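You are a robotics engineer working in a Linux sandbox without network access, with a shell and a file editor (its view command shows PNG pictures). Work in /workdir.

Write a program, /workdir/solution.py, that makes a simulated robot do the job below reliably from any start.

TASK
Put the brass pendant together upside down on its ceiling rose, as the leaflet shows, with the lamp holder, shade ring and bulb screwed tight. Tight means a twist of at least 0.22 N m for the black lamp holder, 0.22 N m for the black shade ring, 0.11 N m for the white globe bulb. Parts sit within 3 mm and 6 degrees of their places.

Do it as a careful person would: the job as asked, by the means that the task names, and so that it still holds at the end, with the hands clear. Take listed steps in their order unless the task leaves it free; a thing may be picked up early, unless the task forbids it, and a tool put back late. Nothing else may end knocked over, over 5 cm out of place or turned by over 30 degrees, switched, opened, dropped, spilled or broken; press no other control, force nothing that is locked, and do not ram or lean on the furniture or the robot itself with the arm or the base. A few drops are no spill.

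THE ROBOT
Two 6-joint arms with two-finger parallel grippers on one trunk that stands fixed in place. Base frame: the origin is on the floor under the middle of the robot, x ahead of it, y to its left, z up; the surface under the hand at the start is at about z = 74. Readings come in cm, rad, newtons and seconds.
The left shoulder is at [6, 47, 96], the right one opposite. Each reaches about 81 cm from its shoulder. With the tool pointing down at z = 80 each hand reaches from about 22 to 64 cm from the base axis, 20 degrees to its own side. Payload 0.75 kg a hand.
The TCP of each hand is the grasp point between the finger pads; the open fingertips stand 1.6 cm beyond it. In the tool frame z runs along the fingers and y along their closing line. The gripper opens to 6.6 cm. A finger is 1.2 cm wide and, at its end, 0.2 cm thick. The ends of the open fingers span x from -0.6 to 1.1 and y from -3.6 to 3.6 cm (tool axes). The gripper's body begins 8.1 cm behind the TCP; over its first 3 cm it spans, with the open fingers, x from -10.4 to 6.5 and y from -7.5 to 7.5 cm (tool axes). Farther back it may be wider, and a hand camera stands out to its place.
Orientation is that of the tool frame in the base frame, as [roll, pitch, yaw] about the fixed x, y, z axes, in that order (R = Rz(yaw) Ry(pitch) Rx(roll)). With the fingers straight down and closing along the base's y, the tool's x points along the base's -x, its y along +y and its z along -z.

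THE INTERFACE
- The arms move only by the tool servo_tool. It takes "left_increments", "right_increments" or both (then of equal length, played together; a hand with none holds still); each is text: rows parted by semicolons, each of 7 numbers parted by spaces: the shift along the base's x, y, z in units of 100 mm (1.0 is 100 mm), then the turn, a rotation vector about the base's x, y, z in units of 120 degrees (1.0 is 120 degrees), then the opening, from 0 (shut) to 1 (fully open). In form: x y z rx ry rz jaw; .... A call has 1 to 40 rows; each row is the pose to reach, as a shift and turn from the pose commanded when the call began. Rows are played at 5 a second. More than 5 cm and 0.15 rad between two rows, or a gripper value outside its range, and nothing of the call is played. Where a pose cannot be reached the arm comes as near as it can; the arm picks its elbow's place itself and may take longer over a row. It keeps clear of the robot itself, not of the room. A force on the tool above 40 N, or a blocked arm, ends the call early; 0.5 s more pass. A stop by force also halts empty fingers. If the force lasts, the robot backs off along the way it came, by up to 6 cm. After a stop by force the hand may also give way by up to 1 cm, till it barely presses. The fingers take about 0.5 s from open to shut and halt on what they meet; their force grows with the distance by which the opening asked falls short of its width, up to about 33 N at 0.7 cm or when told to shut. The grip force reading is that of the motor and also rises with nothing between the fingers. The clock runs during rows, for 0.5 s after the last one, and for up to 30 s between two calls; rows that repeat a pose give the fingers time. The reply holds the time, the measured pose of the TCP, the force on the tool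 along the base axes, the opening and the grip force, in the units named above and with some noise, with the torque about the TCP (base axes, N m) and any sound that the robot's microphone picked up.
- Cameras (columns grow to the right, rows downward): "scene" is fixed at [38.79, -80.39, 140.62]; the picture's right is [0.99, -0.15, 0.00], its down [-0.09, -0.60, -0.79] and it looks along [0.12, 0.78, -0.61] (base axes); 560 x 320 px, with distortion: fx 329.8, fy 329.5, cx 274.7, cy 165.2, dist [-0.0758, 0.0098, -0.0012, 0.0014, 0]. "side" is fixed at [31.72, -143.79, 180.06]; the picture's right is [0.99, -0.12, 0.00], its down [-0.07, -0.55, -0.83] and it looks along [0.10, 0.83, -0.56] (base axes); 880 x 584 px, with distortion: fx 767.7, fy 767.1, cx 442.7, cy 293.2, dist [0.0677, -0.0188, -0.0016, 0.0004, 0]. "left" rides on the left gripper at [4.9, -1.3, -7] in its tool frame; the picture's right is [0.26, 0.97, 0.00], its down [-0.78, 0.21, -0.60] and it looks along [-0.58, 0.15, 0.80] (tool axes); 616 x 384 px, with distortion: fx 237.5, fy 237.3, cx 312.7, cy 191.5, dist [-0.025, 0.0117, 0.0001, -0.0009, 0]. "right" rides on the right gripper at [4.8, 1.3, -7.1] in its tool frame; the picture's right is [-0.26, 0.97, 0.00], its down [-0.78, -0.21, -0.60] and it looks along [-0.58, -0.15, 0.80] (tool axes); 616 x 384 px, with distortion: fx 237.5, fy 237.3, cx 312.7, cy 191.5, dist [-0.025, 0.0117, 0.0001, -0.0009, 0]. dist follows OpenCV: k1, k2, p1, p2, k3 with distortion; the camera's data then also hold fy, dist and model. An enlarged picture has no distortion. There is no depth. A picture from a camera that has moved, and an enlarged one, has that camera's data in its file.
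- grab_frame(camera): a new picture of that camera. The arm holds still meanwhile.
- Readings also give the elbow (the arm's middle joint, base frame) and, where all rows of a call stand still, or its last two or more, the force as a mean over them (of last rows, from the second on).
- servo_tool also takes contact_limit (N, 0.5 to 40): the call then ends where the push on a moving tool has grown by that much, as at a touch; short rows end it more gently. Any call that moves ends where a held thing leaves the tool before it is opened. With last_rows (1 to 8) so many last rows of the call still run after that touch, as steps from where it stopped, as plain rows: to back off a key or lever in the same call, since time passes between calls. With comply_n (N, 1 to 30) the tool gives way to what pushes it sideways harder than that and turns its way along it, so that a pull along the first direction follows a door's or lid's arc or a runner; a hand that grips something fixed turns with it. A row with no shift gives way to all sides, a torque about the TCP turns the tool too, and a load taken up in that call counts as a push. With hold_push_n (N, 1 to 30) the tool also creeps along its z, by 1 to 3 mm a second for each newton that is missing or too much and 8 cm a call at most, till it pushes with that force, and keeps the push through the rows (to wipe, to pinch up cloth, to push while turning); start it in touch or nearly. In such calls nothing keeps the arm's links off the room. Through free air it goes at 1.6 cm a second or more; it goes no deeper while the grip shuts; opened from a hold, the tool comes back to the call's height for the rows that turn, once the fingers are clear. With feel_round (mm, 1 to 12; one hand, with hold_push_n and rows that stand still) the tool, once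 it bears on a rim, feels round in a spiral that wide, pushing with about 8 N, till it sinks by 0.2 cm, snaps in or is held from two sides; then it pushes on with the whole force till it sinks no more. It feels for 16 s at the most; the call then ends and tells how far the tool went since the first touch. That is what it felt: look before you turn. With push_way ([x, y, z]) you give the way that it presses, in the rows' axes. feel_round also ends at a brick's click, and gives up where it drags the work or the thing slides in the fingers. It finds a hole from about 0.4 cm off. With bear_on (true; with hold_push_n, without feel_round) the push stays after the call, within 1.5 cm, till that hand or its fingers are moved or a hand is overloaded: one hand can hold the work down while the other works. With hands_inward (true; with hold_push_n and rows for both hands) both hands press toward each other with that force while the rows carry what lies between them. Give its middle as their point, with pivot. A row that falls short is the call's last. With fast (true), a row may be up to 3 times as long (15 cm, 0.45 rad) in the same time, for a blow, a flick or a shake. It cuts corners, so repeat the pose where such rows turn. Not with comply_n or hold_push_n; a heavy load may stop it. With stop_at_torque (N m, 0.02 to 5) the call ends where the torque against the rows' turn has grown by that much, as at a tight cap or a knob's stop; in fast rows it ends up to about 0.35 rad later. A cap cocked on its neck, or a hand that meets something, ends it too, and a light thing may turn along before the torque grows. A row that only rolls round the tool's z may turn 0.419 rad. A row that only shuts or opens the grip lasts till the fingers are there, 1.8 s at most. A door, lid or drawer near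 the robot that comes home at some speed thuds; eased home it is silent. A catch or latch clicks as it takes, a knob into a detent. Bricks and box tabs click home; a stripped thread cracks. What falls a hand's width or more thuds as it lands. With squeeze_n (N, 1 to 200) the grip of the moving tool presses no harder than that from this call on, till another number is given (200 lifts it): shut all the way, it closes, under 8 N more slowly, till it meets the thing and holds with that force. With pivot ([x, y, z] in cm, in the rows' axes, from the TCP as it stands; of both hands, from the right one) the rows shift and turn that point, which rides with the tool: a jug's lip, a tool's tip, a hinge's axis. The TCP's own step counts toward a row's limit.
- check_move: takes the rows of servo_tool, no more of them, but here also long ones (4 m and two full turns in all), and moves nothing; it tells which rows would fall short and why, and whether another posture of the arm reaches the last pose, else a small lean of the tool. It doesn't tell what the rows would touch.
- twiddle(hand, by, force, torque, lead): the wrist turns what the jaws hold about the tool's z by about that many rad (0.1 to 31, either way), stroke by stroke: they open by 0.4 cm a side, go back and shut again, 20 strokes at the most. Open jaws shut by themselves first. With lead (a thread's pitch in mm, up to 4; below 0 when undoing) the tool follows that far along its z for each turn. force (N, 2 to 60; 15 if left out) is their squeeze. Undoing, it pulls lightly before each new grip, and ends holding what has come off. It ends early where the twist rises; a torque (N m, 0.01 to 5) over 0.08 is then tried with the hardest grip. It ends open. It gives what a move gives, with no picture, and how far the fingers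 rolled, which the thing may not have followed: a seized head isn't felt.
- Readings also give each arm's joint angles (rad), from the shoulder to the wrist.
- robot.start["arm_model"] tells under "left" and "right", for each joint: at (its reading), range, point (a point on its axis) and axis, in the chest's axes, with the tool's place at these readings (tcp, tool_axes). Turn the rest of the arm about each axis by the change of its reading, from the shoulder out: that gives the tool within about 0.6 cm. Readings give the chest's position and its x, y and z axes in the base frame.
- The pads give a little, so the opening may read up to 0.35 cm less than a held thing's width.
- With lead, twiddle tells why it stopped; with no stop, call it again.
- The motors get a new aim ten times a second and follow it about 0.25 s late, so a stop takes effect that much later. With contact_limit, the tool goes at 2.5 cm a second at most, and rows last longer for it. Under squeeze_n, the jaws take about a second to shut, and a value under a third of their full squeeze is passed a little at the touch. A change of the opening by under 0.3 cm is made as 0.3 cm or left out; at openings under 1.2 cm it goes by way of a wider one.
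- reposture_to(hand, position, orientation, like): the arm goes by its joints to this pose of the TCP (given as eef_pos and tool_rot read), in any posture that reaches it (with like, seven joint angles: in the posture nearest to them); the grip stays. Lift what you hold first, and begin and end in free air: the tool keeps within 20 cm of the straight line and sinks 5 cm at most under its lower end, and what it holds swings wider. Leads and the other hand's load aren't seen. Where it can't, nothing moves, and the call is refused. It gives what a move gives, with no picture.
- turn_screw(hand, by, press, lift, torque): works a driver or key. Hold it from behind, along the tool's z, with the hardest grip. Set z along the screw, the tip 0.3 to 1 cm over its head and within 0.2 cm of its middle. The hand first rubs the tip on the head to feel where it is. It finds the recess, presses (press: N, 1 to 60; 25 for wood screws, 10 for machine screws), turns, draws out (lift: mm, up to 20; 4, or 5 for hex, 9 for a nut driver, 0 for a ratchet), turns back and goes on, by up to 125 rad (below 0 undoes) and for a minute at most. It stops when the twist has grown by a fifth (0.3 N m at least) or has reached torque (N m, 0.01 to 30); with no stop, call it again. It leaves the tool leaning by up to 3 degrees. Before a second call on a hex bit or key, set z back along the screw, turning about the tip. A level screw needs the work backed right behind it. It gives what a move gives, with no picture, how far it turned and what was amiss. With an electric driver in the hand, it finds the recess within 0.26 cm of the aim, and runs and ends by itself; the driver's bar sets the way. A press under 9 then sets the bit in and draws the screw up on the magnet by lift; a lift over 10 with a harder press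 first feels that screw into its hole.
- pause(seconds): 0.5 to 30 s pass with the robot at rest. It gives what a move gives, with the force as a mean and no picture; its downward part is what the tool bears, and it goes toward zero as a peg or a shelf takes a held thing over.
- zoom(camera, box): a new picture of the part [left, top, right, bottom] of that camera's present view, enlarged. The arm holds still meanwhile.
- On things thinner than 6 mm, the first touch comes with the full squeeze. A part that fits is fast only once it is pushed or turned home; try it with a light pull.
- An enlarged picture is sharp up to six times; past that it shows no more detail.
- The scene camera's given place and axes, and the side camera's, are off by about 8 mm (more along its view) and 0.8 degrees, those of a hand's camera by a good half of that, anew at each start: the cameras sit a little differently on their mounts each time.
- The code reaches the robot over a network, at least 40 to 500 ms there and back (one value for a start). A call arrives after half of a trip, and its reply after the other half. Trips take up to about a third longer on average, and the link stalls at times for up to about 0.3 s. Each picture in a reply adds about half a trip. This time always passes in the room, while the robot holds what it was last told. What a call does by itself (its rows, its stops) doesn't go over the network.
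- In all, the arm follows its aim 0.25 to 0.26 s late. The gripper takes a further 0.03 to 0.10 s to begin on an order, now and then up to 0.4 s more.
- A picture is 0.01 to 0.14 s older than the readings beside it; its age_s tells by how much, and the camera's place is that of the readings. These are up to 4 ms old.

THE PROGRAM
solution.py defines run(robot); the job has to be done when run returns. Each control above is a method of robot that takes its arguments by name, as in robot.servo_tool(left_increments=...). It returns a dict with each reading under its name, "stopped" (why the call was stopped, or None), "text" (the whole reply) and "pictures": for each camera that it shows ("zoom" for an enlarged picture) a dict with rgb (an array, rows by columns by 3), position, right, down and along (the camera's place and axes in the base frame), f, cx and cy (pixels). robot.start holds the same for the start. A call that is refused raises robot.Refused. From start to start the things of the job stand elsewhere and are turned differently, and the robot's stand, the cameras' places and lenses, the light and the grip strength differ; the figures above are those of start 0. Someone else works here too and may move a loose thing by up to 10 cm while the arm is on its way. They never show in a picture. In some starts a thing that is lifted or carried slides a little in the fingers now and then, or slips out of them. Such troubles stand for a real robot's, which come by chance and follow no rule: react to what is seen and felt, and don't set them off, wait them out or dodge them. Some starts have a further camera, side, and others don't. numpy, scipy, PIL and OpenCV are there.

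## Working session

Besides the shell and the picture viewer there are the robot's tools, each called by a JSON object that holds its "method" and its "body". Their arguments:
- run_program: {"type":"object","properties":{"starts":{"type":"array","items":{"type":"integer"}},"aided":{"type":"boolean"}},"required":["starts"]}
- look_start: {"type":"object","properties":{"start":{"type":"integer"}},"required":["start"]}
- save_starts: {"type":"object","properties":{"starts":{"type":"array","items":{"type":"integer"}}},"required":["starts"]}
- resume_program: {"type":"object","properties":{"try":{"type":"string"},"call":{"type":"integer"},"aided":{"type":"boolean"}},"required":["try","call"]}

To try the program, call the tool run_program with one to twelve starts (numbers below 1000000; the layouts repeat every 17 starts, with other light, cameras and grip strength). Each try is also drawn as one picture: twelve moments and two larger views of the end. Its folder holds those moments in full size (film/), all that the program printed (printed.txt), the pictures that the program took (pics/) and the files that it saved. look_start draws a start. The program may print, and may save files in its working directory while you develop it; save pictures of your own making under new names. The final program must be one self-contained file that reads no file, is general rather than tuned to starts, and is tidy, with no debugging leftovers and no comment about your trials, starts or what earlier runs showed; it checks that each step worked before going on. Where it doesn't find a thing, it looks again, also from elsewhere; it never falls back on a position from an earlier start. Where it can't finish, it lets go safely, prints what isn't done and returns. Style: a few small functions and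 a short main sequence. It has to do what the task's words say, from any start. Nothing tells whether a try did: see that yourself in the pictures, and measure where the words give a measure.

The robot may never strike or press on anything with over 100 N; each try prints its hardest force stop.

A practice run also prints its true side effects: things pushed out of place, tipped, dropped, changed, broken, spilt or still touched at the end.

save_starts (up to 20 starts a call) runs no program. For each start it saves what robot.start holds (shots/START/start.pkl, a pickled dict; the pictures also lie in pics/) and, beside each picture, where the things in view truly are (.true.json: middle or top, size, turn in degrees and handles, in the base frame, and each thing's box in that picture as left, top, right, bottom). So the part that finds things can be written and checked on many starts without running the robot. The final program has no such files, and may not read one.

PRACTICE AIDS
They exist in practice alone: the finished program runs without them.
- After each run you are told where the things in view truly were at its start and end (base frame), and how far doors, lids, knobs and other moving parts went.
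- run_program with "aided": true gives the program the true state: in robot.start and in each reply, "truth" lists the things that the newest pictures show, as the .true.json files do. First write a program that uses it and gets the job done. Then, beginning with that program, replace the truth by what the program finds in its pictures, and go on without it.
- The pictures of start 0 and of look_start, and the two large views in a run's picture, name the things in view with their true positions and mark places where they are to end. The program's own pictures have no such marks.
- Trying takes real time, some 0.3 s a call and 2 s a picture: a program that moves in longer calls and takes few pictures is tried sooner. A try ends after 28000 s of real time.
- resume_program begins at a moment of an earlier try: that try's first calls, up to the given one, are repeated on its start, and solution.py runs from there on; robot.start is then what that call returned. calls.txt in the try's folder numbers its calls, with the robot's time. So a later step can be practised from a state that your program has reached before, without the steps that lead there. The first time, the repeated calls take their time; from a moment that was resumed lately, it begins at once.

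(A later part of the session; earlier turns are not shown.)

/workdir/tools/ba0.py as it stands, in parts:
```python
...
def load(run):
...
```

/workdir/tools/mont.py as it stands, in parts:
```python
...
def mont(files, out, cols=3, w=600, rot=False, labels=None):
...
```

```bash
cd /workdir; cat src/c_shot.py src/d_calib.py
```

```text
# ---------------------------------------------------------------- pictures

# Convex pieces of a finger in the tool frame, y counted outward from its pad.
FINGER = [np.array(piece, float) for piece in (
    [(0.85, 0, TIP), (0.85, 0.2, TIP), (-0.15, 0, TIP), (2.3, 0, -4), (2.3, 2.5, -4), (-3.7, 0.6, -5), (-3.7, 2.5, -5)],
    [(2.2, 0.2, -3.5), (2.2, 2.5, -3.5), (2.9, 0.2, -4.9), (2.9, 2.6, -4.9), (2.6, 0.3, -6), (2.6, 2.6, -6),
     (-3.7, 0.6, -5), (-3.7, 2.6, -5), (-3, 0.5, -10), (-3, 5, -10), (2, 0.5, -9), (2, 4, -9)])]


class Shot:
    """A picture, with the means to relate its pixels to places."""

    def __init__(self, data, linkage=None, opening=FULL_OPEN):
        self.rgb = np.asarray(data["rgb"], np.float32)
        self.soft = np.sqrt(blur(self.rgb, 0.7) + 6)
        self.size = np.array(self.rgb.shape[1::-1])
        self.focal = np.array([data["f"], data.get("fy", data["f"])])
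        self.centre = np.array([data["cx"], data["cy"]])
        self.distortion = np.array(data.get("dist", np.zeros(5)), float)
        self.linkage, self.opening = linkage, opening
        self.pose = camera_frame(data)
        self.clear = np.pad(np.ones(self.size[::-1] - 2, np.uint8), 1)
        if linkage:
            self.read = self.pose @ inverse(linkage.mount)
            self.update()

    def update(self):
        """Takes over what is known of the arm's flaws, and masks the fingers."""
        self.tool = self.linkage.true(self.read)
        self.pose = self.tool @ self.linkage.camera()
        self.clear[1:-1, 1:-1] = 1
        for piece, side in itertools.product(FINGER, (-1, 1)):
            corners = self.project(carry(self.tool, (piece + self.opening / 2 * Y) * [1, side, 1]))
            hull = cv2.convexHull(corners.round().astype(np.int32))
            cv2.fillConvexPoly(self.clear, hull, 0)
            cv2.polylines(self.clear, [hull], True, 0, int(self.focal[0] / 60))

    def project(self, points, pose=None):
        local = carry(inverse(self.pose if pose is None else pose), points)
        depth = np.maximum(local[..., 2], 0.05 * length(local))
        x, y = local[..., 0] / depth, local[..., 1] / depth
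        k1, k2, p1, p2, k3 = self.distortion
        r2 = np.minimum(x * x + y * y, 3.0)
        radial = 1 + r2 * (k1 + r2 * (k2 + r2 * k3))
        bent = [x * radial + 2 * p1 * x * y + p2 * (r2 + 2 * x * x), y * radial + p1 * (r2 + 2 * y * y) + 2 * p2 * x * y]
        return np.stack(bent, -1) * self.focal + self.centre

    def shows(self, points):
        return sample(self.clear, self.project(points), cv2.INTER_NEAREST) > 0


def sample(image, pixels, how=cv2.INTER_LINEAR):
    if not pixels.size:
        return np.zeros(pixels.shape[:-1] + image.shape[2:], image.dtype)
    flat = pixels.astype(np.float32).reshape(len(pixels), -1, 2)
    return cv2.remap(image, flat, None, how).reshape(pixels.shape[:-1] + image.shape[2:])


def plane(cell, height=TABLE):
    """A grid of places over the whole table, indexed by x and y."""
    x, y = np.meshgrid(np.arange(10, 90, cell), np.arange(-75, 75, cell), indexing="ij")
    return np.dstack([x, y, np.full_like(x, height)]).astype(np.float32)


def blur(image, sigma):
    return cv2.GaussianBlur(image.astype(np.float32), (0, 0), sigma)


def tones(shot):
    """Brightness, redness and yellowness of each pixel, as logarithms."""
    red, green, blue = np.log(blur(shot.rgb, 1.0) + 8).transpose(2, 0, 1)
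    return np.dstack([(red + green) / 2, red - green, green - blue])


def against_wood(shot):
    """The tones, less those of the table top."""
    tone = tones(shot)
    places = plane(1.5).reshape(-1, 3)
    places = places[shot.shows(places)]
    nearest = places[np.argsort(length(places - shot.pose[:3, 3]) + 2 * abs(places[:, 0] - 45))[:500]]
    seen = sample(tone, shot.project(nearest))
    woody = seen[(seen[:, 1] > 0.04) & (seen[:, 1] + seen[:, 2] > 0.18) & (seen[:, 2] < 0.5) & (seen[:, 0] > 4.3)]
    return tone - (np.median(woody, 0) if len(woody) > 20 else np.float32([5.0, 0.15, 0.22]))


def is_wood(tone):
    return (abs(tone[..., 1]) < 0.08) & (abs(tone[..., 2]) < 0.15) & (abs(tone[..., 0] + 0.1) < 0.45)


# ---------------------------------------------------------------- learning the arms' flaws from the wood grain

GRAIN_CELL = 0.125


def grain_map(shot, grid):
    """The wood grain as seen from above, and where whole patches of it are usable."""
    pixels = shot.project(grid)
    rays = grid - shot.pose[:3, 3]
    sharp = length(rays) ** 2 / -rays[..., 2] / shot.focal[0] < 0.3
    tone = against_wood(shot)
    wood = cv2.medianBlur(is_wood(tone).astype(np.uint8), 5) & shot.clear
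    usable = sample(cv2.erode(wood, np.ones((5, 5))), pixels, cv2.INTER_NEAREST) & sharp
    light = sample(tone[..., 0], pixels) * usable
    grain = (light - blur(light, 5) / (blur(usable, 5) + 1e-6)) * usable
    return np.clip(grain, -0.08, 0.08), cv2.blur(usable.astype(np.float32), (29, 29)) > 0.9


def match_grain(first, second, search, half=14):
    """Pairs of cells that show the same patch of grain in two maps."""
    both = np.zeros_like(first[1])
    edge = half + search
    both[edge:-edge:20, edge:-edge:20] = (first[1] & second[1])[edge:-edge:20, edge:-edge:20]
    cells = np.argwhere(both)
    pairs = []
    for i, j in cells[::len(cells) // 50 + 1]:
        scores = cv2.matchTemplate(second[0][i - edge:i + edge + 1, j - edge:j + edge + 1],
                                   first[0][i - half:i + half + 1, j - half:j + half + 1], cv2.TM_CCOEFF_NORMED)
        a, b = np.unravel_index(scores.argmax(), scores.shape)
        if scores[a, b] > 0.5 and 0 < min(a, b) and max(a, b) < 2 * search:
            pairs.append([(i, j), (i + a - search + crest(*scores[a - 1:a + 2, b]),
                                   j + b - search + crest(*scores[a, b - 1:b + 2]))])
    if len(pairs) < 8:
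        return np.zeros((0, 2, 2))
    pairs = np.array(pairs, float)
    agree = cv2.estimateAffine2D(pairs[:, 0].copy(), pairs[:, 1].copy(), ransacReprojThreshold=1 + search / 10)[1]
    return pairs[(agree.ravel() > 0) & (agree.sum() >= 7)]


def crest(before, peak, after):
    return 0.5 * (after - before) / np.maximum(2 * peak - before - after, 1e-9)


def solve(misses, start, usual, spread, rounds):
    """Robust least squares with a prior; misses are in units of their noise, each round names its outlier limit."""
    values = start.copy()
    for limit in rounds:
        miss = misses(values)
        slopes = np.array([misses(values + step) - miss for step in np.diag(spread * 1e-3)]).T * 1e3
        weighted = slopes.T / (1 + (miss / limit) ** 2)
        values -= spread * np.linalg.solve(weighted @ slopes + np.eye(len(values)),
                                           weighted @ miss + (values - usual) / spread)
    return values


def calibrate(linkages, shots, searches):
    """Fits both arms' flaws so that all their pictures agree on where the grain lies."""
    grid = plane(GRAIN_CELL)
    owner = [linkages.index(shot.linkage) for shot in shots]
    spread = np.tile(Linkage.SPREAD, len(linkages))
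    for search in searches:
        maps = [grain_map(shot, grid) for shot in shots]
        which, rays = [], []
        for pair in itertools.combinations(range(len(shots)), 2):
            for cells in match_grain(maps[pair[0]], maps[pair[1]], search):
                places = grid[0, 0] + np.c_[cells * GRAIN_CELL, [0, 0]]
                which.append(pair)
                rays.append([unit(carry(inverse(shots[k].pose), place)) for k, place in zip(pair, places)])
        if len(which) < 100:
            raise Trouble("the hand cameras do not show enough of the table to find the hands' true places")
        which, rays = np.array(which), np.array(rays)

        def misses(values):
            flaws = values.reshape(len(linkages), -1)[owner]
            poses = np.array([s.linkage.true(s.read, f) @ s.linkage.camera(f) for s, f in zip(shots, flaws)])[which]
            ways = np.einsum("nkij,nkj->nki", poses[..., :3, :3], rays)
            spans = (TABLE - poses[..., 2, 3]) / ways[..., 2]
            hits = poses[..., :2, 3] + ways[..., :2] * spans[..., None]
            drift = [s.linkage.true(s.read, f)[:3, 3] - s.read[:3, 3] for s, f in zip(shots, flaws)]
            tips = [carry(s.linkage.camera(f), s.linkage.tips) - TIP * Z for s, f in zip(shots, flaws)
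                    if s.linkage.tips is not None]
            apart = (hits[:, 0] - hits[:, 1]) / length(spans)[:, None]
            return np.r_[apart.ravel() / 0.003, np.ravel(drift) / 2, np.ravel(tips) / 0.07]

        known = np.concatenate([linkage.flaws for linkage in linkages])
        known = solve(misses, known, 0 * known, spread, (search, search / 4, 1))
        note('calib', search, len(which), np.median(abs(misses(known))) * 0.003 * 237, np.bincount(which.ravel()))  #DEV
        for linkage, flaws in zip(linkages, known.reshape(len(linkages), -1)):
            linkage.flaws = flaws
        for shot in shots:
            shot.update()
```

```bash
cd /workdir; cat src/e_edges.py src/f_hand.py src/dev.py
```

```text
# ---------------------------------------------------------------- shapes, and fitting their edges to pictures

class Shape:
    """Turned bodies on one axis, each a closed (radius, height) outline, with their crisp circles and straight edges."""

    CELL = 0.02

    def __init__(self, bodies=(), circles=(), lines=()):
        self.bodies = [np.array(body, float) for body in bodies]
        self.circles = np.array(circles, float).reshape(-1, 2)
        self.lines = np.array(lines, float).reshape(-1, 2, 3)
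        self.radius, self.height = np.vstack(self.bodies + [(0, 0)]).max(0)
        self.solid = np.zeros((int(self.height / self.CELL) + 3, int(self.radius / self.CELL) + 3), np.uint8)
        for body in self.bodies:
            cv2.fillPoly(self.solid, [(body / self.CELL).round().astype(np.int32)], 1)
        self.solid = cv2.erode(self.solid, np.ones((5, 5)))

    def plus(self, other, height):
        return Shape(self.bodies + [body + (0, height) for body in other.bodies],
                     np.vstack([self.circles, other.circles + (0, height)]), self.lines)

    def hides(self, points, eye):
        along = points[:, None] + unit(eye - points)[:, None] * np.r_[0.05:3:0.06, 3:20:0.1][:, None]
        cells = np.dstack([length(along[..., :2]), along[..., 2]]) / self.CELL
        return sample(self.solid, cells, cv2.INTER_NEAREST).any(1)

    def edges(self, eye):
        """Points on the edges that show from eye, and the edges' directions there."""
        points, ways, lines = [], [], list(self.lines)
        for radius, height in self.circles:
            angles = np.linspace(0, 2 * np.pi, int(16 + 16 * min(radius, 5)), endpoint=False)
            points.append(np.c_[radius * np.cos(angles), radius * np.sin(angles), 0 * angles + height])
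            ways.append(np.c_[-np.sin(angles), np.cos(angles), 0 * angles])
        for body in self.bodies:
            for (r0, z0), (r1, z1) in zip(body, body[1:]):
                grazing = (r0 + (eye[2] - z0) * (r1 - r0) / (z1 - z0)) / length(eye[:2]) if z1 > z0 + 0.12 else 1
                for side in (-1, 1) if abs(grazing) < 1 else ():
                    angle = np.arctan2(eye[1], eye[0]) + side * np.arccos(grazing)
                    lines.append(np.array([(r0, 0, z0), (r1, 0, z1)]) @ turn(angle * Z).T)
        for start, end in lines:
            count = int(np.clip(6 * length(np.cross(end - start, unit(eye - start))), 1, 24))
            points.append(start + np.outer((np.arange(count) + 0.5) / count, end - start))
            ways.append(np.tile(unit(end - start), (count, 1)))
        points, ways = np.vstack(points), np.vstack(ways)
        seen = ~self.hides(points, eye)
        return points[seen], ways[seen]


def square(half, height):
    corners = [(half, half, height), (-half, half, height), (-half, -half, height), (half, -half, height)]
    return list(zip(corners, np.roll(corners, 1, 0)))


def hoop(inner, outer, height):
    return [(inner, 0), (outer, 0), (outer, height), (inner, height)]


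GLOBE = 4.85  # height of the middle of the bulb's globe
SHAPES = {
    "rose": Shape([[(0, 0), (5.5, 0), (5.5, 1.5), (5.5, 3.0), (5.3, 3.5), (2, 3.9), (0.5, 3.9), (0.5, 11.9), (0.38, 12.1),
                    (0, 12.1)]], [(5.5, 1.5), (5.5, 3.0), (0.38, 12.1)], square(9.5, 1.5)),
    "collar": Shape([[(0.565, 0), (2, 0), (2, 0.9), (1.45, 1.6), (0.565, 1.6)]],
                    [(2, 0), (2, 0.9), (1.45, 1.6), (0.565, 1.6), (0.565, 0)]),
    "sleeve": Shape([hoop(0.58, 1.45, 4)], [(1.45, 0.05), (1.45, 3.95), (0.58, 3.9), (0.58, 0.1)]),
    "boss": Shape([[(0.565, 0), (1.45, 0), (2.7, 0.6), (2.7, 1.6), (0.565, 1.6)]],
                  [(2.7, 0.6), (2.7, 1.6), (0.565, 1.6), (1.45, 0), (0.565, 0)]),
    "holder": Shape([[(0, 0), (2.5, 0), (2.5, 1.2), (1.95, 1.2), (1.95, 4.6), (1.52, 4.6), (1.38, 4.45), (1.38, 2), (0, 2)]],
                    [(2.5, 0.05), (2.5, 1.15), (1.95, 4.55), (1.38, 4.45)]),
    "shade": Shape([[(2.08, 0), (4.5, 0), (6.5, 1), (7.9, 2.6), (8.5, 4.3), (8.32, 4.3), (7.7, 2.7), (6.35, 1.2), (4.45, 0.2),
                     (2.08, 0.2)]], [(8.5, 4.3), (8.32, 4.3), (2.08, 0.2)]),
    "washer": Shape([hoop(2.08, 2.7, 0.8)], [(2.7, 0), (2.7, 0.8), (2.08, 0.72), (2.08, 0.08)]),
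    "ring": Shape([hoop(1.99, 2.7, 1.2)], [(2.68, 0.04), (2.68, 1.16), (1.99, 1.12), (1.99, 0.08)]),
    "bulb": Shape([[(0, 0), (1.1, 0), (1.3, 0.4), (1.3, 1.7), (1.55, 1.7), (1.58, 2.5)]
                   + [(2.25 * np.cos(a), GLOBE + 2.25 * np.sin(a)) for a in np.linspace(-0.68, np.pi / 2, 20)]],
                  [(1.1, 0), (1.55, 1.7)]),
    "block": Shape([hoop(1.4, 3.5, 2)], [(1.4, 2)], square(3.5, 2)),
}


def fingertips(opening):
    lines = np.array([[(0.82, 0, TIP), (-0.14, 0, TIP)], [(0.82, 0.21, TIP), (1.36, 1.15, -0.9)],
                      [(-0.14, 0, TIP), (-1.05, 0.26, -0.6)]])
    return Shape(lines=[(lines + opening / 2 * Y) * [1, side, 1] + 0.04 * Y for side in (-1, 1)])


class EdgeScan:
    """How sharply a picture changes across a shape's edges, to either side of where a pose puts them."""

    def __init__(self, shot, shape, pose, reach, covers=()):
        eye = shot.pose[:3, 3]
        local, ways = shape.edges(carry(inverse(pose), eye))
        points, ways = carry(pose, local), ways @ pose[:3, :3].T
        seen = shot.shows(points)
        for cover, place in covers:
            seen &= ~cover.hides(carry(inverse(place), points), carry(inverse(place), eye))
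        self.share, self.reach = seen.mean(), reach
        points, ways = points[seen], ways[seen]
        self.pixels = shot.project(points)
        along = unit(shot.project(points + 0.01 * ways) - self.pixels)
        self.across = along[:, ::-1] * (1, -1)
        pull = np.array([((shot.project(points + 0.01 * axis) - self.pixels) * self.across).sum(1) * 100
                         for axis in (X, Y, Z)]).T
        self.slopes = np.c_[pull, np.cross(points - pose[:3, 3], pull)]
        line = self.pixels[:, None] + self.across[:, None] * np.arange(-reach - 1, reach + 2)[:, None]
        colours = np.mean([sample(shot.soft, line + k * along[:, None]) for k in (-3, -1.5, 0, 1.5, 3)], 0)
        clear = sample(shot.clear, line, cv2.INTER_NEAREST)
        self.sharpness = length(colours[:, 2:] - colours[:, :-2]) * clear[:, 2:] * clear[:, :-2]

    def nearest(self, window):
        """Per point, how many pixels off the likeliest edge lies, and how far to trust it (0 to 1)."""
        s = self.sharpness
        peaks = np.where((s[:, 1:-1] >= s[:, :-2]) & (s[:, 1:-1] > s[:, 2:]), s[:, 1:-1], 0)
        best = (peaks * np.exp(-0.5 * (np.arange(1 - self.reach, self.reach) / window) ** 2)).argmax(1)
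        rows = np.arange(len(s))
        offset = best + 1 - self.reach + crest(s[rows, best], s[rows, best + 1], s[rows, best + 2]).clip(-1, 1)
        return offset, clarity(peaks[rows, best])


def clarity(sharpness):
    return sharpness ** 2 / (sharpness ** 2 + 0.6 ** 2)


def coarse_step(scan, slack):
    """The step, within the slack, that lays the most edge points on edges."""
    moves, sizes, modes = np.linalg.svd(scan.slopes @ slack, full_matrices=False)
    sizes = sizes[:3] * abs(moves[:, :3]).max(0) + 1e-9
    ranges = [np.linspace(-1, 1, 2 * n + 1)[:, None] * span / size * mode * (n > 0)
              for size, mode, most in zip(sizes, modes, (20, 20, 4))
              for span in [min(2.5 * size, scan.reach)] for n in [min(int(span / 1.5), most)]]
    trials = (ranges[0][:, None, None] + ranges[1][:, None] + ranges[2]).reshape(-1, 6)
    offsets = (trials @ (scan.slopes @ slack).T).round().astype(int) + scan.reach + 1
    worth = cv2.GaussianBlur(clarity(scan.sharpness / 2), (0, 1), max(1.0, scan.reach / 25))
    worth = np.pad(worth, ((0, 0), (1, 1)))[np.arange(len(worth)), offsets.clip(0, 2 * scan.reach + 2)]
    return slack @ trials[(worth.mean(1) * (1 - 0.01 * length(trials) ** 2)).argmax()]


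def leeway(shift, tilt, axes=np.eye(3)):
    """How far a pose may be off along and about some axes."""
    return np.kron(np.eye(2), axes) * np.r_[np.broadcast_to(shift, 3), np.broadcast_to(tilt, 3)]


def fit(shots, shape, guess, slack, covers=()):
    """The pose near the guess that best explains the pictures' edges, and the share of edges that bear it out."""
    distance = length(shots[0].pose[:3, 3] - carry(guess, shape.height / 2 * Z))
    reach = int(np.clip(2.5 * np.linalg.norm(slack[:3], 2) * shots[0].focal[0] / distance, 12, 80))
    scan = EdgeScan(shots[0], shape, guess, reach, covers)
    if scan.share < 0.15:
        return guess, 0.0
    pose = nudged(guess, coarse_step(scan, slack))
    for window in (5, 3, 2, 1.5, 1.5):
        scans = [EdgeScan(shot, shape, pose, 12, covers) for shot in shots]
        offset, trust = np.hstack([scan.nearest(window) for scan in scans])
        slopes = np.vstack([scan.slopes for scan in scans]) @ slack
        spent, step = np.linalg.pinv(slack) @ gap(guess, pose), np.zeros(6)
        for _ in range(4):
            weighted = slopes.T * trust / (1 + ((offset - slopes @ step) / (0.4 * window)) ** 2) / 4
            step = np.linalg.solve(weighted @ slopes + np.eye(6), weighted @ offset - spent)
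        pose = nudged(pose, slack @ step)
    agree = trust * (abs(offset - slopes @ step) < 1.5)
    return pose, agree.sum() / (len(agree) + 5) * min(1.0, 2.5 * max(scan.share for scan in scans))


# ---------------------------------------------------------------- moving a hand

class Hand:
    def __init__(self, robot, side, readings):
        self.robot, self.side, self.readings = robot, side, readings
        self.sign = 1 if side == "left" else -1
        first = robot.start["pictures"][side]
        shoulder = np.add(robot.start["arm_model"][side]["point"][1], readings["chest position"])
        self.linkage = Linkage(shoulder, inverse(read_pose(readings, side)) @ camera_frame(first))
        self.first_shot = Shot(first, self.linkage)
        self.jaw = FULL_OPEN
        self.load, self.hold = None, None  # what it holds, and that thing's pose in the tool frame

    @property
    def read(self):
        return read_pose(self.readings, self.side)

    @property
    def pose(self):
        return self.linkage.true(self.read)

    @property
    def opening(self):
        return self.readings[self.side + "_opening"]

    def bearing(self, place):
        return np.arctan2(*(place - self.linkage.shoulder)[1::-1])

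    def play(self, steps, **options):
        rows = "; ".join(" ".join("%.5f" % value for value in (*step[:3] / 10, *step[3:] / np.radians(120),
                                                              self.jaw / FULL_OPEN)) for step in steps)
        reply = self.robot.servo_tool(**{self.side + "_increments": rows}, **options)
        self.readings.update(reply)
        return reply

    def follow(self, path, **options):
        """Plays poses as read, one a row; tells whether it got through without a stop."""
        for first in range(0, len(path), 20):
            start = path[first - 1] if first else self.read
            if self.play([gap(start, pose) for pose in path[first:first + 20]], **options)["stopped"]:
                return False
        return True

    def shift(self, step, pace=2.0, **options):
        step = np.r_[step, np.zeros(6 - len(step))]
        rows = int(np.clip(np.ceil(max(length(step[:3]) / pace, length(step[3:]) / 0.12)), 1, 40))
        return self.play([step * (row + 1) / rows for row in range(rows)], **options)

    def go(self, goal, pace=2.0, **options):
        return not self.shift(gap(self.read, self.linkage.read(goal)), pace, **options)["stopped"]

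    def settle(self, goal, within=0.06):
        """Goes to a pose and works off the sag and the friction."""
        self.go(goal)
        for _ in range(6):
            miss = gap(self.pose, goal)
            note('   settle', miss[:3], np.degrees(miss[3:]), v=2)  #DEV
            if length(miss[:3]) < within and length(miss[3:]) < within / 6:
                break
            self.shift(0.8 * miss)
        return length(gap(self.pose, goal)[:3])

    def arc(self, start, goal):
        """The poses as read through which the joints turn evenly from one pose to another."""
        start, goal = (self.linkage.joints(self.linkage.read(pose)) for pose in (start, goal))
        rows = 2
        while True:
            path = [frame(self.linkage.shoulder) @ self.linkage.chain(j) for j in np.linspace(start, goal, rows + 1)]
            steps = np.array([gap(*pair) for pair in zip(path, path[1:])])
            excess = max(length(steps[:, :3]).max() / 3.0, length(steps[:, 3:]).max() / 0.13)
            if excess <= 1:
                return path[1:]
            rows = int(rows * excess) + 1

    def set_jaw(self, opening, **options):
        self.jaw = float(np.clip(opening, 0, FULL_OPEN))
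        self.play([np.zeros(6)] * 3, **options)

    def shoot(self):
        return Shot(self.robot.grab_frame(camera=self.side)["pictures"][self.side], self.linkage, self.opening)

    def close_up(self, points):
        pixels = self.first_shot.project(points, self.pose @ self.linkage.camera())
        size = self.first_shot.size
        low = np.clip(pixels.min(0), 0, size - 40)
        high = np.clip(pixels.max(0), low + 40, size)
        reply = self.robot.zoom(camera=self.side, box=[int(value) for value in (*low, *high)])
        return Shot(reply["pictures"]["zoom"], self.linkage, self.opening)

    def sight_fingers(self):
        shape = fingertips(self.opening)
        shot = self.close_up(carry(self.pose, drum(4.6, 0, 1.6) * [0.5, 1, 1]))
        shot.clear[1:-1, 1:-1] = 1
        pose, agreement = fit([shot], shape, shot.tool, leeway(0.3, 1e-5))
        note('fingers', self.side, agreement, carry(inverse(pose), shot.tool[:3, 3]))  #DEV
        if agreement > 0.55:
            self.linkage.tips = carry(inverse(shot.pose) @ pose, TIP * Z)


def drum(radius, low, high):
    """Points round the two ends of a cylinder."""
    return np.array([(radius * np.cos(a), radius * np.sin(a), z) for a in np.arange(12) * np.pi / 6 for z in (low, high)])


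# ================= DEV ONLY
import pickle, time
np.set_printoptions(suppress=True, linewidth=200, precision=2)
DEV = dict(calls=0, truth={}, fits=[], v=1, t=0, shots=[], log=open("log.txt", "w"))
SHORT = {"rose": "rose", "collar": "collar", "sleeve": "sleeve", "boss": "boss", "dome": "shade", "washer": "washer", "holder": "holder", "shade ring": "ring", "globe": "bulb", "block": "block", "leaflet": "leaflet"}
def note(*a, v=1):
    a = [round(float(x), 3) if isinstance(x, (float, np.floating)) else x for x in a]
    print("[%d %.0fs]" % (DEV["calls"], DEV["t"]), *a, file=DEV["log"], flush=True)
    if v < 1: print("[%d %.0fs]" % (DEV["calls"], DEV["t"]), *a)
def take_truth(r):
    for t in r.get("truth") or []:
        for k, n in SHORT.items():
            if k in t["name"]: DEV["truth"][n] = t
def tr(*names):
    return " | ".join("%s %s yaw %s tilt %s" % (n, DEV["truth"][n]["centre"], DEV["truth"][n]["yaw"], DEV["truth"][n]["tilt"]) for n in names if n in DEV["truth"])
class Spy:
    def __init__(s, robot):
        s.r, s.start, s.Refused = robot, robot.start, robot.Refused
        take_truth(robot.start)
    def __getattr__(s, name):
        def call(**kw):
            r = getattr(s.r, name)(**kw)
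            DEV["calls"] += 1; DEV["t"] = r.get("t", DEV["t"]); take_truth(r)
            side = kw.get("hand") or ("left" if "left_increments" in kw else "right")
            extra = [l for l in r["text"].split("\n") if not l.startswith(("t:", "left_", "right_", "chest", "left joints", "right joints", "taken")) and "it has an f" not in l]
            opts = {k: v for k, v in kw.items() if "increments" not in k}
            if name not in ("zoom", "grab_frame") and (extra or r["stopped"] or opts):
                note("  >", name, side, opts, "STOP:" + str(r["stopped"]) if r["stopped"] else "", extra or "", r.get(side + "_eef_pos"), "F", r.get(side + "_ft_force"), "M", r.get(side + "_moment"), "open", r.get(side + "_opening"), r.get(side + "_grasp_force"))
            return r
        return call
_fit = fit
def draw(shot, items):
    im = (255 * (shot.rgb[..., ::-1] / 255) ** 0.7).astype(np.uint8).copy()
    for shape, pose, col in items:
        P = carry(pose, shape.edges(carry(inverse(pose), shot.pose[:3, 3]))[0])
        for (u, v), ok in zip(shot.project(P), shot.shows(P)):
            if abs(u) < 5000 and abs(v) < 5000: cv2.circle(im, (int(round(u * 16)), int(round(v * 16))), 20, col if ok else (255, 0, 0), -1, cv2.LINE_AA, 4)
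    return im
def fit(shots, shape, guess, slack, covers=()):
    pose, q = _fit(shots, shape, guess, slack, covers)
    if not shots[0].distortion.any():
        name = next((n for n, s in SHAPES.items() if s is shape), "x")
        f = "fit_%04d_%s_%d.jpg" % (DEV["calls"], name, len(DEV["fits"]))
        im = draw(shots[0], [(shape, pose, (0, 255, 0))]); cv2.putText(im, "%.2f" % q, (5, 378), 0, 0.8, (0, 0, 255), 2)
        cv2.imwrite(f, im)
        DEV["fits"].append(dict(file=f, guess=guess, pose=pose, q=q, slack=slack, name=name, covers=[(next((n for n, s in SHAPES.items() if s is c), "x"), p) for c, p in covers],
                                shots=[dict(pose=s.pose, tool=getattr(s, "tool", None), opening=s.opening, f=s.focal[0], c=s.centre, sum=float(s.rgb.astype(float).sum())) for s in shots]))
    return pose, q
def dev_end(**more):
    pickle.dump(dict(fits=DEV["fits"], truth=DEV["truth"], **more), open("dev.pkl", "wb"))
```

```bash
cd /workdir; cat exp/base.py exp/e2.py tools/build.sh tools/lib.py tools/sub.py tools/mont.py
```

```text
SURVEY = [(30, 10, 103, 0, 0), (44, 10, 96, -35, 20), (44, 16, 99, -130, 0), (52, 28, 98, 0, 0), (52, 36, 98, 140, 0), (42, 38, 87, 70, 0),
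          (50, 38, 88, 0, 30), (42, 42, 87, -100, 0), (36, 32, 94, -60, -20), (27, 40, 103, 0, 0)]
STEM = Shape([[(0, 9), (0.5, 9), (0.5, 11.9), (0.38, 12.1), (0, 12.1)]], [(0.38, 12.1)])
def place(h, x, y, z, yaw, lean): return frame((x, y * h.sign, z), tool_axes(np.radians(yaw) * h.sign, np.radians(lean)))
def swingto(h, p): h.follow(h.arc(h.pose, p))
def setup(robot):
    robot = Spy(robot); readings = dict(robot.start)
    hands = [Hand(robot, s, readings) for s in ("left", "right")]
    shots = [h.first_shot for h in hands]
    swingto(hands[1], place(hands[1], *SURVEY[-1]))
    for h in hands:
        for s in SURVEY:
            swingto(h, place(h, *s)); h.play([np.zeros(6)] * 2)
            shots.append(h.shoot())
    calibrate([h.linkage for h in hands], shots, (44,))
    for h in hands: h.sight_fingers()
    calibrate([h.linkage for h in hands], shots, (6,))
    W = {}
    for n, t in DEV["truth"].items():
        if n not in SHAPES: continue
        g = frame([*t["centre"][:2], TABLE], turn(np.radians(t["yaw"]) * Z))
        if n == "bulb":
            R = turn(np.radians(t["yaw"]) * Z) @ turn(np.radians(78) * X); g = frame(t["centre"] - 3.55 * R[:, 2], R); W[n] = g; continue
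        pts = carry(g, drum(SHAPES[n].radius, 0, SHAPES[n].height))
        ss = sorted(shots, key=lambda s: -s.shows(pts).mean() ** 3 / length(s.pose[:3, 3] - g[:3, 3]))[:4]
        W[n], q = fit(ss, SHAPES[n], g, leeway([.5, .5, .2], [1e-4, 1e-4, .03]))
        note(n, q, W[n][:3, 3] - g[:3, 3])
    return robot, hands, W
def locate(h, shape, guess, slack, covers=(), margin=1.0, low=0):
    shot = h.close_up(carry(guess, drum(shape.radius + margin, low, shape.height)))
    p, q = fit([shot], shape, guess, slack, covers)
    g = gap(guess, p); note("  locate", q, g[:3], np.degrees(g[3:]))
    return p, q, shot
TIPZ = dict(collar=0.15, sleeve=1.8, boss=0.55, holder=2.6, washer=0.12, ring=0.2, rose=4.5)
def grasp_pose(p, n, axes, gx=0.15):
    drop = min((axes @ (x, 0, TIP))[2] for x in (-0.2, 0.85))
    place = p[:3, 3] - axes @ (gx, 0, 1.2); place[2] = p[2, 3] + TIPZ[n] - drop
    return frame(place, axes)
def inhand(h):
    p, q, shot = locate(h, SHAPES[h.load], h.pose @ h.hold, leeway([.2, .1, .2], [.03, .08, .03], h.pose[:3, :3]), margin=0.6)
    h.hold = inverse(shot.tool) @ p
    note("  hold", h.hold[:3, 3], np.degrees(h.hold[:2, 2]), "centre", carry(p, SHAPES[h.load].height / 2 * Z), "tilt", np.degrees(np.arccos(p[2, 2])), tr(h.load))
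def pick(h, W, n, axes, squeeze=200, lift=5):
    note("PICK", n)
    g = grasp_pose(W[n], n, axes)
    swingto(h, raised(g, 14)); h.settle(raised(g, 4), .15)
    W[n], q, _ = locate(h, SHAPES[n], W[n], leeway([.3, .3, .1], 1e-4))
    g = grasp_pose(W[n], n, axes)
    h.settle(raised(g, 1.0), .1); h.settle(g)
    h.set_jaw(0, squeeze_n=squeeze)
    h.load, h.hold = n, inverse(h.pose) @ W[n]
    h.shift(lift * Z); h.play([np.zeros(6)] * 2)
    inhand(h)
def holding_at(h, spot, axes):
    """tool pose with the held part upright, its foot at spot"""
    R = swing(axes @ h.hold[:3, 2], Z) @ axes
    return frame(spot - R @ h.hold[:3, 3], R)
def over_stem(h, W, axes):
    tip = carry(W["rose"], 12.1 * Z)
    h.go(raised(h.pose, 92 - h.pose[2, 3]))
    g = holding_at(h, tip + 3 * Z - unit(axes[:, 0] * [1, 1, 0]) * 3.3 * (axes[2, 2] < -.97), axes)
    swingto(h, raised(g, 1)); h.settle(g, .15)
    inhand(h); covers = [(SHAPES[h.load], h.pose @ h.hold)]
    W["rose"], q, _ = locate(h, SHAPES["rose"], W["rose"], leeway([.3, .3, .01], [1e-4, 1e-4, .03]), covers, 5)
    p, q, _ = locate(h, STEM, W["rose"], leeway([.1, .1, .001], 1e-4), covers, 1, 9)
    tip = carry(p, 12.1 * Z)
    h.settle(holding_at(h, tip + 1.5 * Z, axes), .15)
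    h.settle(holding_at(h, tip + .4 * Z, axes), .04); inhand(h); note(tr("rose"), tip)
    return tip
def foot(h): return (h.pose @ h.hold)[:3, 3]
def release(h, up=8):
    h.set_jaw(FULL_OPEN); n = h.load; h.load = None; h.shift(up * Z); h.shoot(); note("released", tr(n, "rose"))
def side(robot, P, half=8):
    s = Shot(robot.start["pictures"]["side"]); uv = s.project(np.array(P) + drum(half, -half * .5, half * .5))
    robot.zoom(camera="side", box=[int(v) for v in (*uv.min(0), *uv.max(0))])
def run(robot):
    robot, (L, R), W = setup(robot)
    try:
        for n, lean, seat in (("collar", 0, 3.9), ("sleeve", 33, 5.5), ("boss", 0, 9.5), ("holder", 0, 11.1)):
            h = L
            pick(h, W, n, tool_axes(h.bearing(W[n][:3, 3]), np.radians(lean)))
            axes = tool_axes(h.bearing(W["rose"][:3, 3]), np.radians(lean))
            tip = over_stem(h, W, axes); side(robot, tip)
            h.shift(-1.6 * Z, 0.15, contact_limit=4); note("foot-tip", foot(h) - tip); inhand(h); note("foot-tip", foot(h) - tip)
            if foot(h)[2] > tip[2] - 0.3:
                h.play([np.zeros(6)] * 3, hold_push_n=5, feel_round=4, push_way=[0, 0, -1]); inhand(h); note("foot-tip", foot(h) - tip)
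            side(robot, tip)
            if n != "holder":
                h.go(holding_at(h, tip + (seat + .1 - 12.1) * Z, axes), .5, contact_limit=8); inhand(h); note("foot-tip", foot(h) - tip)
                release(h, 93 - h.pose[2, 3])
        for k in range(5):
            r = robot.twiddle(hand="left", by=6.3, force=15, torque=0.26, lead=2); h.shoot(); note(tr("holder", "rose"), foot(h) - tip); side(robot, tip)
    finally:
        dev_end(flaws=[h.linkage.flaws for h in (L, R)], W=W)
#!/bin/bash
# usage: build.sh [tail.py]   (no arg: final build, DEV lines stripped)
cd /workdir
if [ -z "$1" ]; then cat src/[a-z]_*.py | grep -v '#DEV' > solution.py; else cat src/[a-z]_*.py src/dev.py "$@" > solution.py; fi
python3 -m py_compile solution.py && wc -l solution.py
import sys,time,pickle,glob,json,os; sys.path.insert(0,'/workdir/tools')
from mont import mont
for _f in sorted(glob.glob('/workdir/src/[a-y]_*.py')): exec(compile(open(_f).read(),_f,'exec'))
note=lambda *a,**k: print(*a)
np.set_printoptions(suppress=True,linewidth=200,precision=2)
def draw(shot,items,im=None,scale=1):
    if im is None: im=cv2.resize((255*(shot.rgb[...,::-1]/255)**0.7).astype(np.uint8),None,fx=scale,fy=scale,interpolation=cv2.INTER_CUBIC)
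    for shape,pose,col in items:
        P=carry(pose,shape.edges(carry(inverse(pose),shot.pose[:3,3]))[0])
        for (u,v),ok in zip((shot.project(P)+.5)*scale-.5,shot.shows(P)):
            if abs(u)<5000 and abs(v)<5000: cv2.circle(im,(int(round(u*16)),int(round(v*16))),18,col if ok else (255,0,0),-1,cv2.LINE_AA,4)
    return im
def pic(f):
    d=json.load(open(f[:-4]+'.json')); d['rgb']=cv2.imread(f)[...,::-1]; return d
def linkages(n):
    st=pickle.load(open(f'/workdir/shots/{n}/start.pkl','rb'))
    return {s:Linkage(np.add(st['arm_model'][s]['point'][1],st['chest position']),inverse(read_pose(st,s))@camera_frame(st['pictures'][s])) for s in('left','right')}
def sub(f,a,b):
    f='/workdir/src/'+f if '/' not in f else f
    s=open(f).read(); assert s.count(a)==1,(f,s.count(a),a); open(f,'w').write(s.replace(a,b))
def redef(f,start,end,new):
    f='/workdir/src/'+f if '/' not in f else f
    s=open(f).read(); a=s.index(start); b=s.index(end,a+1) if end else len(s); open(f,'w').write(s[:a]+new+s[b:])
import sys, cv2, numpy as np
def mont(files, out, cols=3, w=600, rot=False, labels=None):
    ims=[]
    for i,f in enumerate(files):
        im=cv2.imread(f) if isinstance(f,str) else f
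        if rot: im=im[::-1,::-1]
        im=cv2.resize(im,(w,int(im.shape[0]*w/im.shape[1])),interpolation=cv2.INTER_AREA if w<im.shape[1] else cv2.INTER_CUBIC)
        lab=labels[i] if labels else ('/'.join(f.split('/')[-3::2]) if isinstance(f,str) else str(i))
        cv2.putText(im,lab,(3,14),0,0.45,(0,0,0),3); cv2.putText(im,lab,(3,14),0,0.45,(0,255,255),1)
        ims.append(im)
    h=max(i.shape[0] for i in ims)
    rows=(len(ims)+cols-1)//cols
    M=np.zeros((rows*h,cols*w,3),np.uint8)
    for k,im in enumerate(ims):
        M[(k//cols)*h:(k//cols)*h+im.shape[0],(k%cols)*w:(k%cols+1)*w]=im
    cv2.imwrite(out,M)
if __name__=='__main__':
    mont(sys.argv[4:],sys.argv[1],int(sys.argv[2]),int(sys.argv[3]))
```

View /workdir/start0/pics/000_side.png

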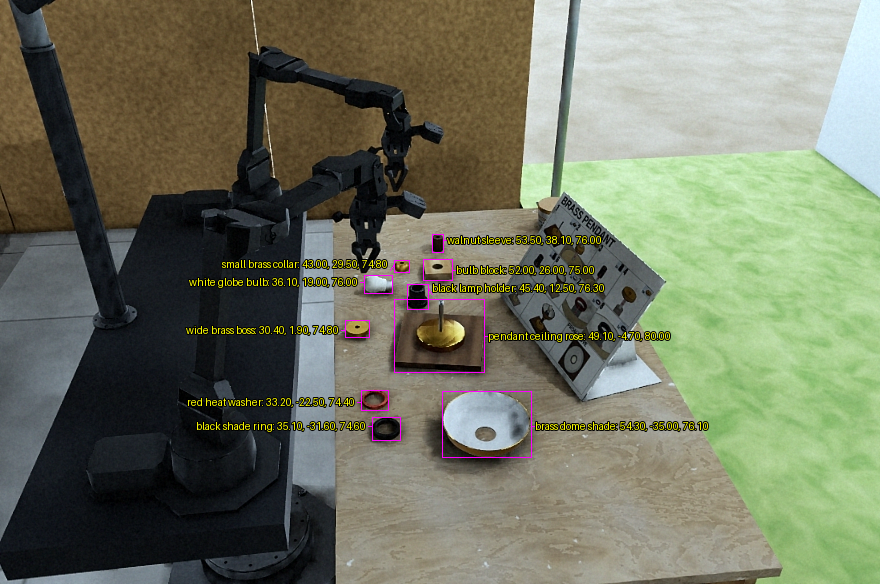

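```bash
cd /workdir; ls runs/007_start8 | head -80; ls runs/007_start8/pics | tail -30; cat runs/007_start8/printed.txt | tail -20; grep -v settle runs/007_start8/log.txt | tail -30 | cut -c1-420
```

```text
calls.txt
dev.pkl
film
film.png
fit_0062_x_0.jpg
fit_0063_x_1.jpg
fit_0072_collar_2.jpg
fit_0088_collar_3.jpg
fit_0098_collar_4.jpg
fit_0099_rose_5.jpg
fit_0100_x_6.jpg
fit_0112_collar_7.jpg
fit_0115_collar_8.jpg
fit_0117_collar_9.jpg
fit_0120_collar_10.jpg
fit_0128_sleeve_11.jpg
fit_0146_sleeve_12.jpg
fit_0154_sleeve_13.jpg
fit_0155_rose_14.jpg
fit_0156_x_15.jpg
fit_0164_sleeve_16.jpg
fit_0167_sleeve_17.jpg
fit_0170_sleeve_18.jpg
fit_0179_boss_19.jpg
fit_0197_boss_20.jpg
fit_0207_boss_21.jpg
fit_0208_rose_22.jpg
fit_0209_x_23.jpg
fit_0224_boss_24.jpg
fit_0227_boss_25.jpg
fit_0229_boss_26.jpg
fit_0232_boss_27.jpg
fit_0241_holder_28.jpg
fit_0259_holder_29.jpg
fit_0269_holder_30.jpg
fit_0270_rose_31.jpg
fit_0271_x_32.jpg
fit_0283_holder_33.jpg
fit_0286_holder_34.jpg
fit_0288_holder_35.jpg
log.txt
pics
printed.txt
solution.py
318_zoom.json
318_zoom.png
319_zoom.json
319_zoom.png
322_zoom.json
322_zoom.png
325_zoom.json
325_zoom.png
326_zoom.json
326_zoom.png
329_left.json
329_left.png
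330_zoom.json
330_zoom.png
333_left.json
333_left.png
334_zoom.json
334_zoom.png
337_left.json
337_left.png
338_zoom.json
338_zoom.png
341_left.json
341_left.png
342_zoom.json
342_zoom.png
345_left.json
345_left.png
346_zoom.json
346_zoom.png
[265 314s]   > servo_tool left {}  ['left hand out of reach, approached as far as the arm can: row 1 (row 1: the arm is stretched; short by 1.4 cm and 0.017 rad)'] [38.19, -1.43, 93.87] F [1.0, -1.7, 1.3] M [0.15, 0.15, -0.02] open 3.76 32.9
[266 314s]   > servo_tool left {}  ['left hand out of reach, approached as far as the arm can: row 1 (row 1: the arm is stretched; short by 1.2 cm and 0.017 rad)'] [38.13, -1.54, 93.87] F [0.6, -2.3, 0.9] M [0.14, 0.17, -0.03] open 3.76 32.4
[267 315s]   > servo_tool left {}  ['left hand out of reach, approached as far as the arm can: row 1 (row 1: the arm is stretched; short by 1.2 cm and 0.017 rad)'] [38.08, -1.59, 93.87] F [-2.9, 5.3, 0.2] M [-0.18, -0.12, 0.0] open 3.76 33.3
[268 316s]   > servo_tool left {}  ['left hand out of reach, approached as far as the arm can: row 1 (row 1: the arm is stretched; short by 1.3 cm and 0.017 rad)'] [38.11, -1.59, 93.84] F [-1.5, 4.8, -1.0] M [-0.17, -0.1, 0.01] open 3.76 32.7
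[269 316s]   locate 0.794 [-0.04 -0.02 -0.02] [-0.01  0.01 -0.  ]
[269 316s]   hold [-0.01  0.06  4.02] [0.31 0.07] centre [38.01 -1.31 92.21] tilt 0.851 holder [38.2, -1.4, 92.3] yaw 137.0 tilt 1
[270 316s]   locate 0.712 [-0.11  0.17 -0.  ] [-0.    0.    0.06]
[271 316s]   locate 0.392 [-0.04  0.06  0.  ] [-0. -0. -0.]
[283 326s]   locate 0.816 [-0.    0.04 -0.01] [ 0.12  0.06 -0.  ]
[283 326s]   hold [-0.01  0.06  4.02] [0.29 0.1 ] centre [36.2   0.29 88.66] tilt 0.474 holder [36.3, 0.2, 88.7] yaw 136.0 tilt 0
[283 326s] rose [36.6, 0.2, 80.0] yaw 6.0 tilt 0 [36.35  0.3  86.31]
[285 328s]   > servo_tool left {'contact_limit': 4} STOP:stopped in row 5 (left hand): the force on the tool changed by as much as was asked; the commanded pose now lies on the row's line, as far along as the tool got ["stopped in row 5 (left hand): the force on the tool changed by as much as was asked; the commanded pose now lies on the row's line, as far along as the tool got"] [36.35, -0.03, 90.19] F [-3.8, 6.0, -
[285 328s] foot-tip [-0.09 -0.05 -0.01]
[286 328s]   locate 0.809 [-0.03 -0.03 -0.01] [ 0.09 -0.04 -0.  ]
[286 328s]   hold [-0.01  0.06  4.02] [0.29 0.06] centre [36.24  0.2  88.59] tilt 0.35 holder [36.4, 0.2, 88.7] yaw 136.0 tilt 0
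[286 328s] foot-tip [-0.09 -0.05 -0.01]
[287 347s]   > servo_tool left {'hold_push_n': 5, 'feel_round': 4, 'push_way': [0, 0, -1]}  ['the left tool went since the first touch: [0.02, 0.15, -0.02]'] [36.55, 0.16, 89.22] F [-7.9, 8.4, 2.3] M [-0.26, -0.24, 0.01] open 3.76 33.5
[288 347s]   locate 0.853 [-0.05 -0.01  0.01] [ 0.64  0.1  -0.01]
[288 347s]   hold [0.03 0.07 4.01] [-0.29 -0.2 ] centre [36.43  0.37 87.64] tilt 0.292 holder [36.6, 0.3, 87.7] yaw 136.0 tilt 0
[288 347s] foot-tip [ 0.11  0.11 -0.97]
[290 380s]   > twiddle left {'hand': 'left', 'by': 6.3, 'force': 15, 'torque': 0.26, 'lead': 2} STOP:the arm has no room for the strokes ['fingers rolled: 2.67', 'strokes: 5', 'stopped: the arm has no room for the strokes'] [36.51, 0.09, 89.43] F [1.3, -1.1, 1.0] M [-0.07, 0.23, -0.02] open 3.81 12.9
[291 380s] holder [36.6, 0.3, 87.6] yaw -14.0 tilt 0 | rose [36.6, 0.3, 80.0] yaw 7.0 tilt 0 [ 0.11  0.11 -0.97]
[293 446s]   > twiddle left {'hand': 'left', 'by': 6.3, 'force': 15, 'torque': 0.26, 'lead': 2}  ['fingers rolled: 0.052', 'strokes: 3'] [36.42, 0.05, 88.87] F [-4.2, 6.8, -0.3] M [-0.22, -0.07, -0.02] open 6.59 0.0
[294 446s] holder [36.5, 0.4, 87.6] yaw -13.0 tilt 0 | rose [36.5, 0.4, 80.0] yaw 7.0 tilt 0 [ 0.11  0.11 -0.97]
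[296 510s]   > twiddle left {'hand': 'left', 'by': 6.3, 'force': 15, 'torque': 0.26, 'lead': 2}  ['fingers rolled: 3.84', 'strokes: 6'] [36.49, 0.22, 89.12] F [1.5, -3.4, 0.2] M [-0.07, 0.01, 0.05] open 5.82 0.0
[297 510s] holder [36.5, 0.4, 87.6] yaw 130.0 tilt 0 | rose [36.5, 0.4, 80.0] yaw 7.0 tilt 0 [ 0.11  0.11 -0.97]
[299 541s]   > twiddle left {'hand': 'left', 'by': 6.3, 'force': 15, 'torque': 0.26, 'lead': 2} STOP:the arm has no room for the strokes ['fingers rolled: 0.663', 'strokes: 3', 'stopped: the arm has no room for the strokes'] [36.44, 0.23, 89.14] F [0.5, -1.1, 1.2] M [0.2, -0.08, 0.04] open 3.86 12.7
[300 541s] holder [36.5, 0.5, 87.6] yaw 92.0 tilt 0 | rose [36.5, 0.5, 80.0] yaw 7.0 tilt 0 [ 0.11  0.11 -0.97]
[302 581s]   > twiddle left {'hand': 'left', 'by': 6.3, 'force': 15, 'torque': 0.26, 'lead': 2} STOP:the arm has no room for the strokes ['fingers rolled: 1.379', 'strokes: 4', 'stopped: the arm has no room for the strokes'] [36.26, 0.42, 88.26] F [1.2, -0.2, -0.1] M [0.07, -0.07, 0.04] open 3.81 12.4
[303 581s] holder [36.5, 0.5, 87.6] yaw 14.0 tilt 0 | rose [36.5, 0.5, 80.0] yaw 7.0 tilt 0 [ 0.11  0.11 -0.97]
```

```bash
cd /workdir; ls tmp; python3 - <<'E'
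import json,glob
fs=[f for f in sorted(glob.glob('runs/007_start8/pics/*zoom.json')) if json.load(open(f))['position'][2]>130]
print(fs)
import sys; sys.path.insert(0,'tools')
from mont import mont
mont([f[:-5]+'.png' for f in fs][:12],'tmp/m.jpg',4,420)
E
tail -20 runs/007_start8/calls.txt | cut -c1-200; cat shots/8/pics/*side.true.json | head -c 3000
```

```text
l.png
m.png
m2.png
['runs/007_start8/pics/135_zoom.json', 'runs/007_start8/pics/141_zoom.json', 'runs/007_start8/pics/192_zoom.json', 'runs/007_start8/pics/195_zoom.json', 'runs/007_start8/pics/257_zoom.json', 'runs/007_start8/pics/263_zoom.json', 'runs/007_start8/pics/319_zoom.json', 'runs/007_start8/pics/326_zoom.json', 'runs/007_start8/pics/330_zoom.json', 'runs/007_start8/pics/334_zoom.json', 'runs/007_start8/pics/338_zoom.json', 'runs/007_start8/pics/342_zoom.json', 'runs/007_start8/pics/346_zoom.json']
285 328.2 s servo_tool
286 328.3 s zoom
287 346.8 s servo_tool
288 346.9 s zoom
289 347.2 s zoom
290 380.1 s twiddle
291 380.2 s grab_frame
292 380.4 s zoom
293 445.9 s twiddle
294 446.0 s grab_frame
295 446.2 s zoom
296 509.6 s twiddle
297 509.8 s grab_frame
298 509.9 s zoom
299 541.4 s twiddle
300 541.5 s grab_frame
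301 541.6 s zoom
302 581.0 s twiddle
303 581.1 s grab_frame
304 581.3 s zoom
{"time_s": 0.0, "things": [{"name": "pendant ceiling rose", "centre": [36.7, 0.0, 80.0], "size": [19.0, 19.0, 12.1], "yaw": 6.0, "tilt": 0, "foot_top_z": [74.0, 86.1], "box": [396, 250, 568, 375]}, {"name": "small brass collar", "centre": [33.0, 36.9, 74.8], "size": [4.0, 3.8, 1.6], "yaw": 74.0, "tilt": 0, "foot_top_z": [74.0, 75.6], "box": [597, 212, 619, 229]}, {"name": "walnut sleeve", "centre": [54.6, -1.0, 76.0], "size": [2.9, 2.8, 4.0], "yaw": 50.0, "tilt": 0, "foot_top_z": [74.0, 78.0], "box": [556, 352, 580, 387]}, {"name": "wide brass boss", "centre": [24.0, 19.8, 74.8], "size": [5.4, 5.1, 1.6], "yaw": -117.0, "tilt": 0, "foot_top_z": [74.0, 75.6], "box": [496, 221, 526, 242]}, {"name": "brass dome shade", "centre": [41.7, -35.9, 76.1], "size": [17.0, 17.0, 4.3], "yaw": 92.0, "tilt": 0, "foot_top_z": [74.0, 78.3], "handles": [[42.1, -44.1, 77.4], [41.4, -27.8, 77.4]], "box": [223, 384, 369, 505]}, {"name": "red heat washer", "centre": [26.1, -17.1, 74.4], "size": [5.4, 5.4, 0.8], "yaw": 106.0, "tilt": 0, "foot_top_z": [74.0, 74.8], "box": [336, 314, 372, 340]}, {"name": "black lamp holder", "centre": [36.6, 21.3, 76.3], "size": [5.0, 5.0, 4.6], "yaw": 153.0, "tilt": 0, "foot_top_z": [74.0, 78.6], "box": [555, 235, 585, 272]}, {"name": "black shade ring", "centre": [27.6, -34.9, 74.6], "size": [5.4, 5.4, 1.2], "yaw": -113.0, "tilt": 0, "foot_top_z": [74.0, 75.2], "box": [231, 371, 273, 406]}, {"name": "white globe bulb", "centre": [57.7, 17.8, 76.0], "size": [4.5, 4.5, 7.1], "yaw": 177.0, "tilt": 78, "foot_top_z": [72.3, 79.6], "box": [642, 308, 690, 337]}, {"name": "bulb block", "centre": [50.3, 28.9, 75.0], "size": [7.0, 7.0, 2.0], "yaw": -117.0, "tilt": 0, "foot_top_z": [74.0, 76.0],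 "box": [633, 257, 695, 296]}, {"name": "pendant leaflet", "centre": [70.0, 4.9, 87.3], "size": [42.0, 19.3, 26.5], "yaw": -89.0, "tilt": 0, "foot_top_z": [74.0, 100.5], "box": [525, 204, 888, 585]}]}
```

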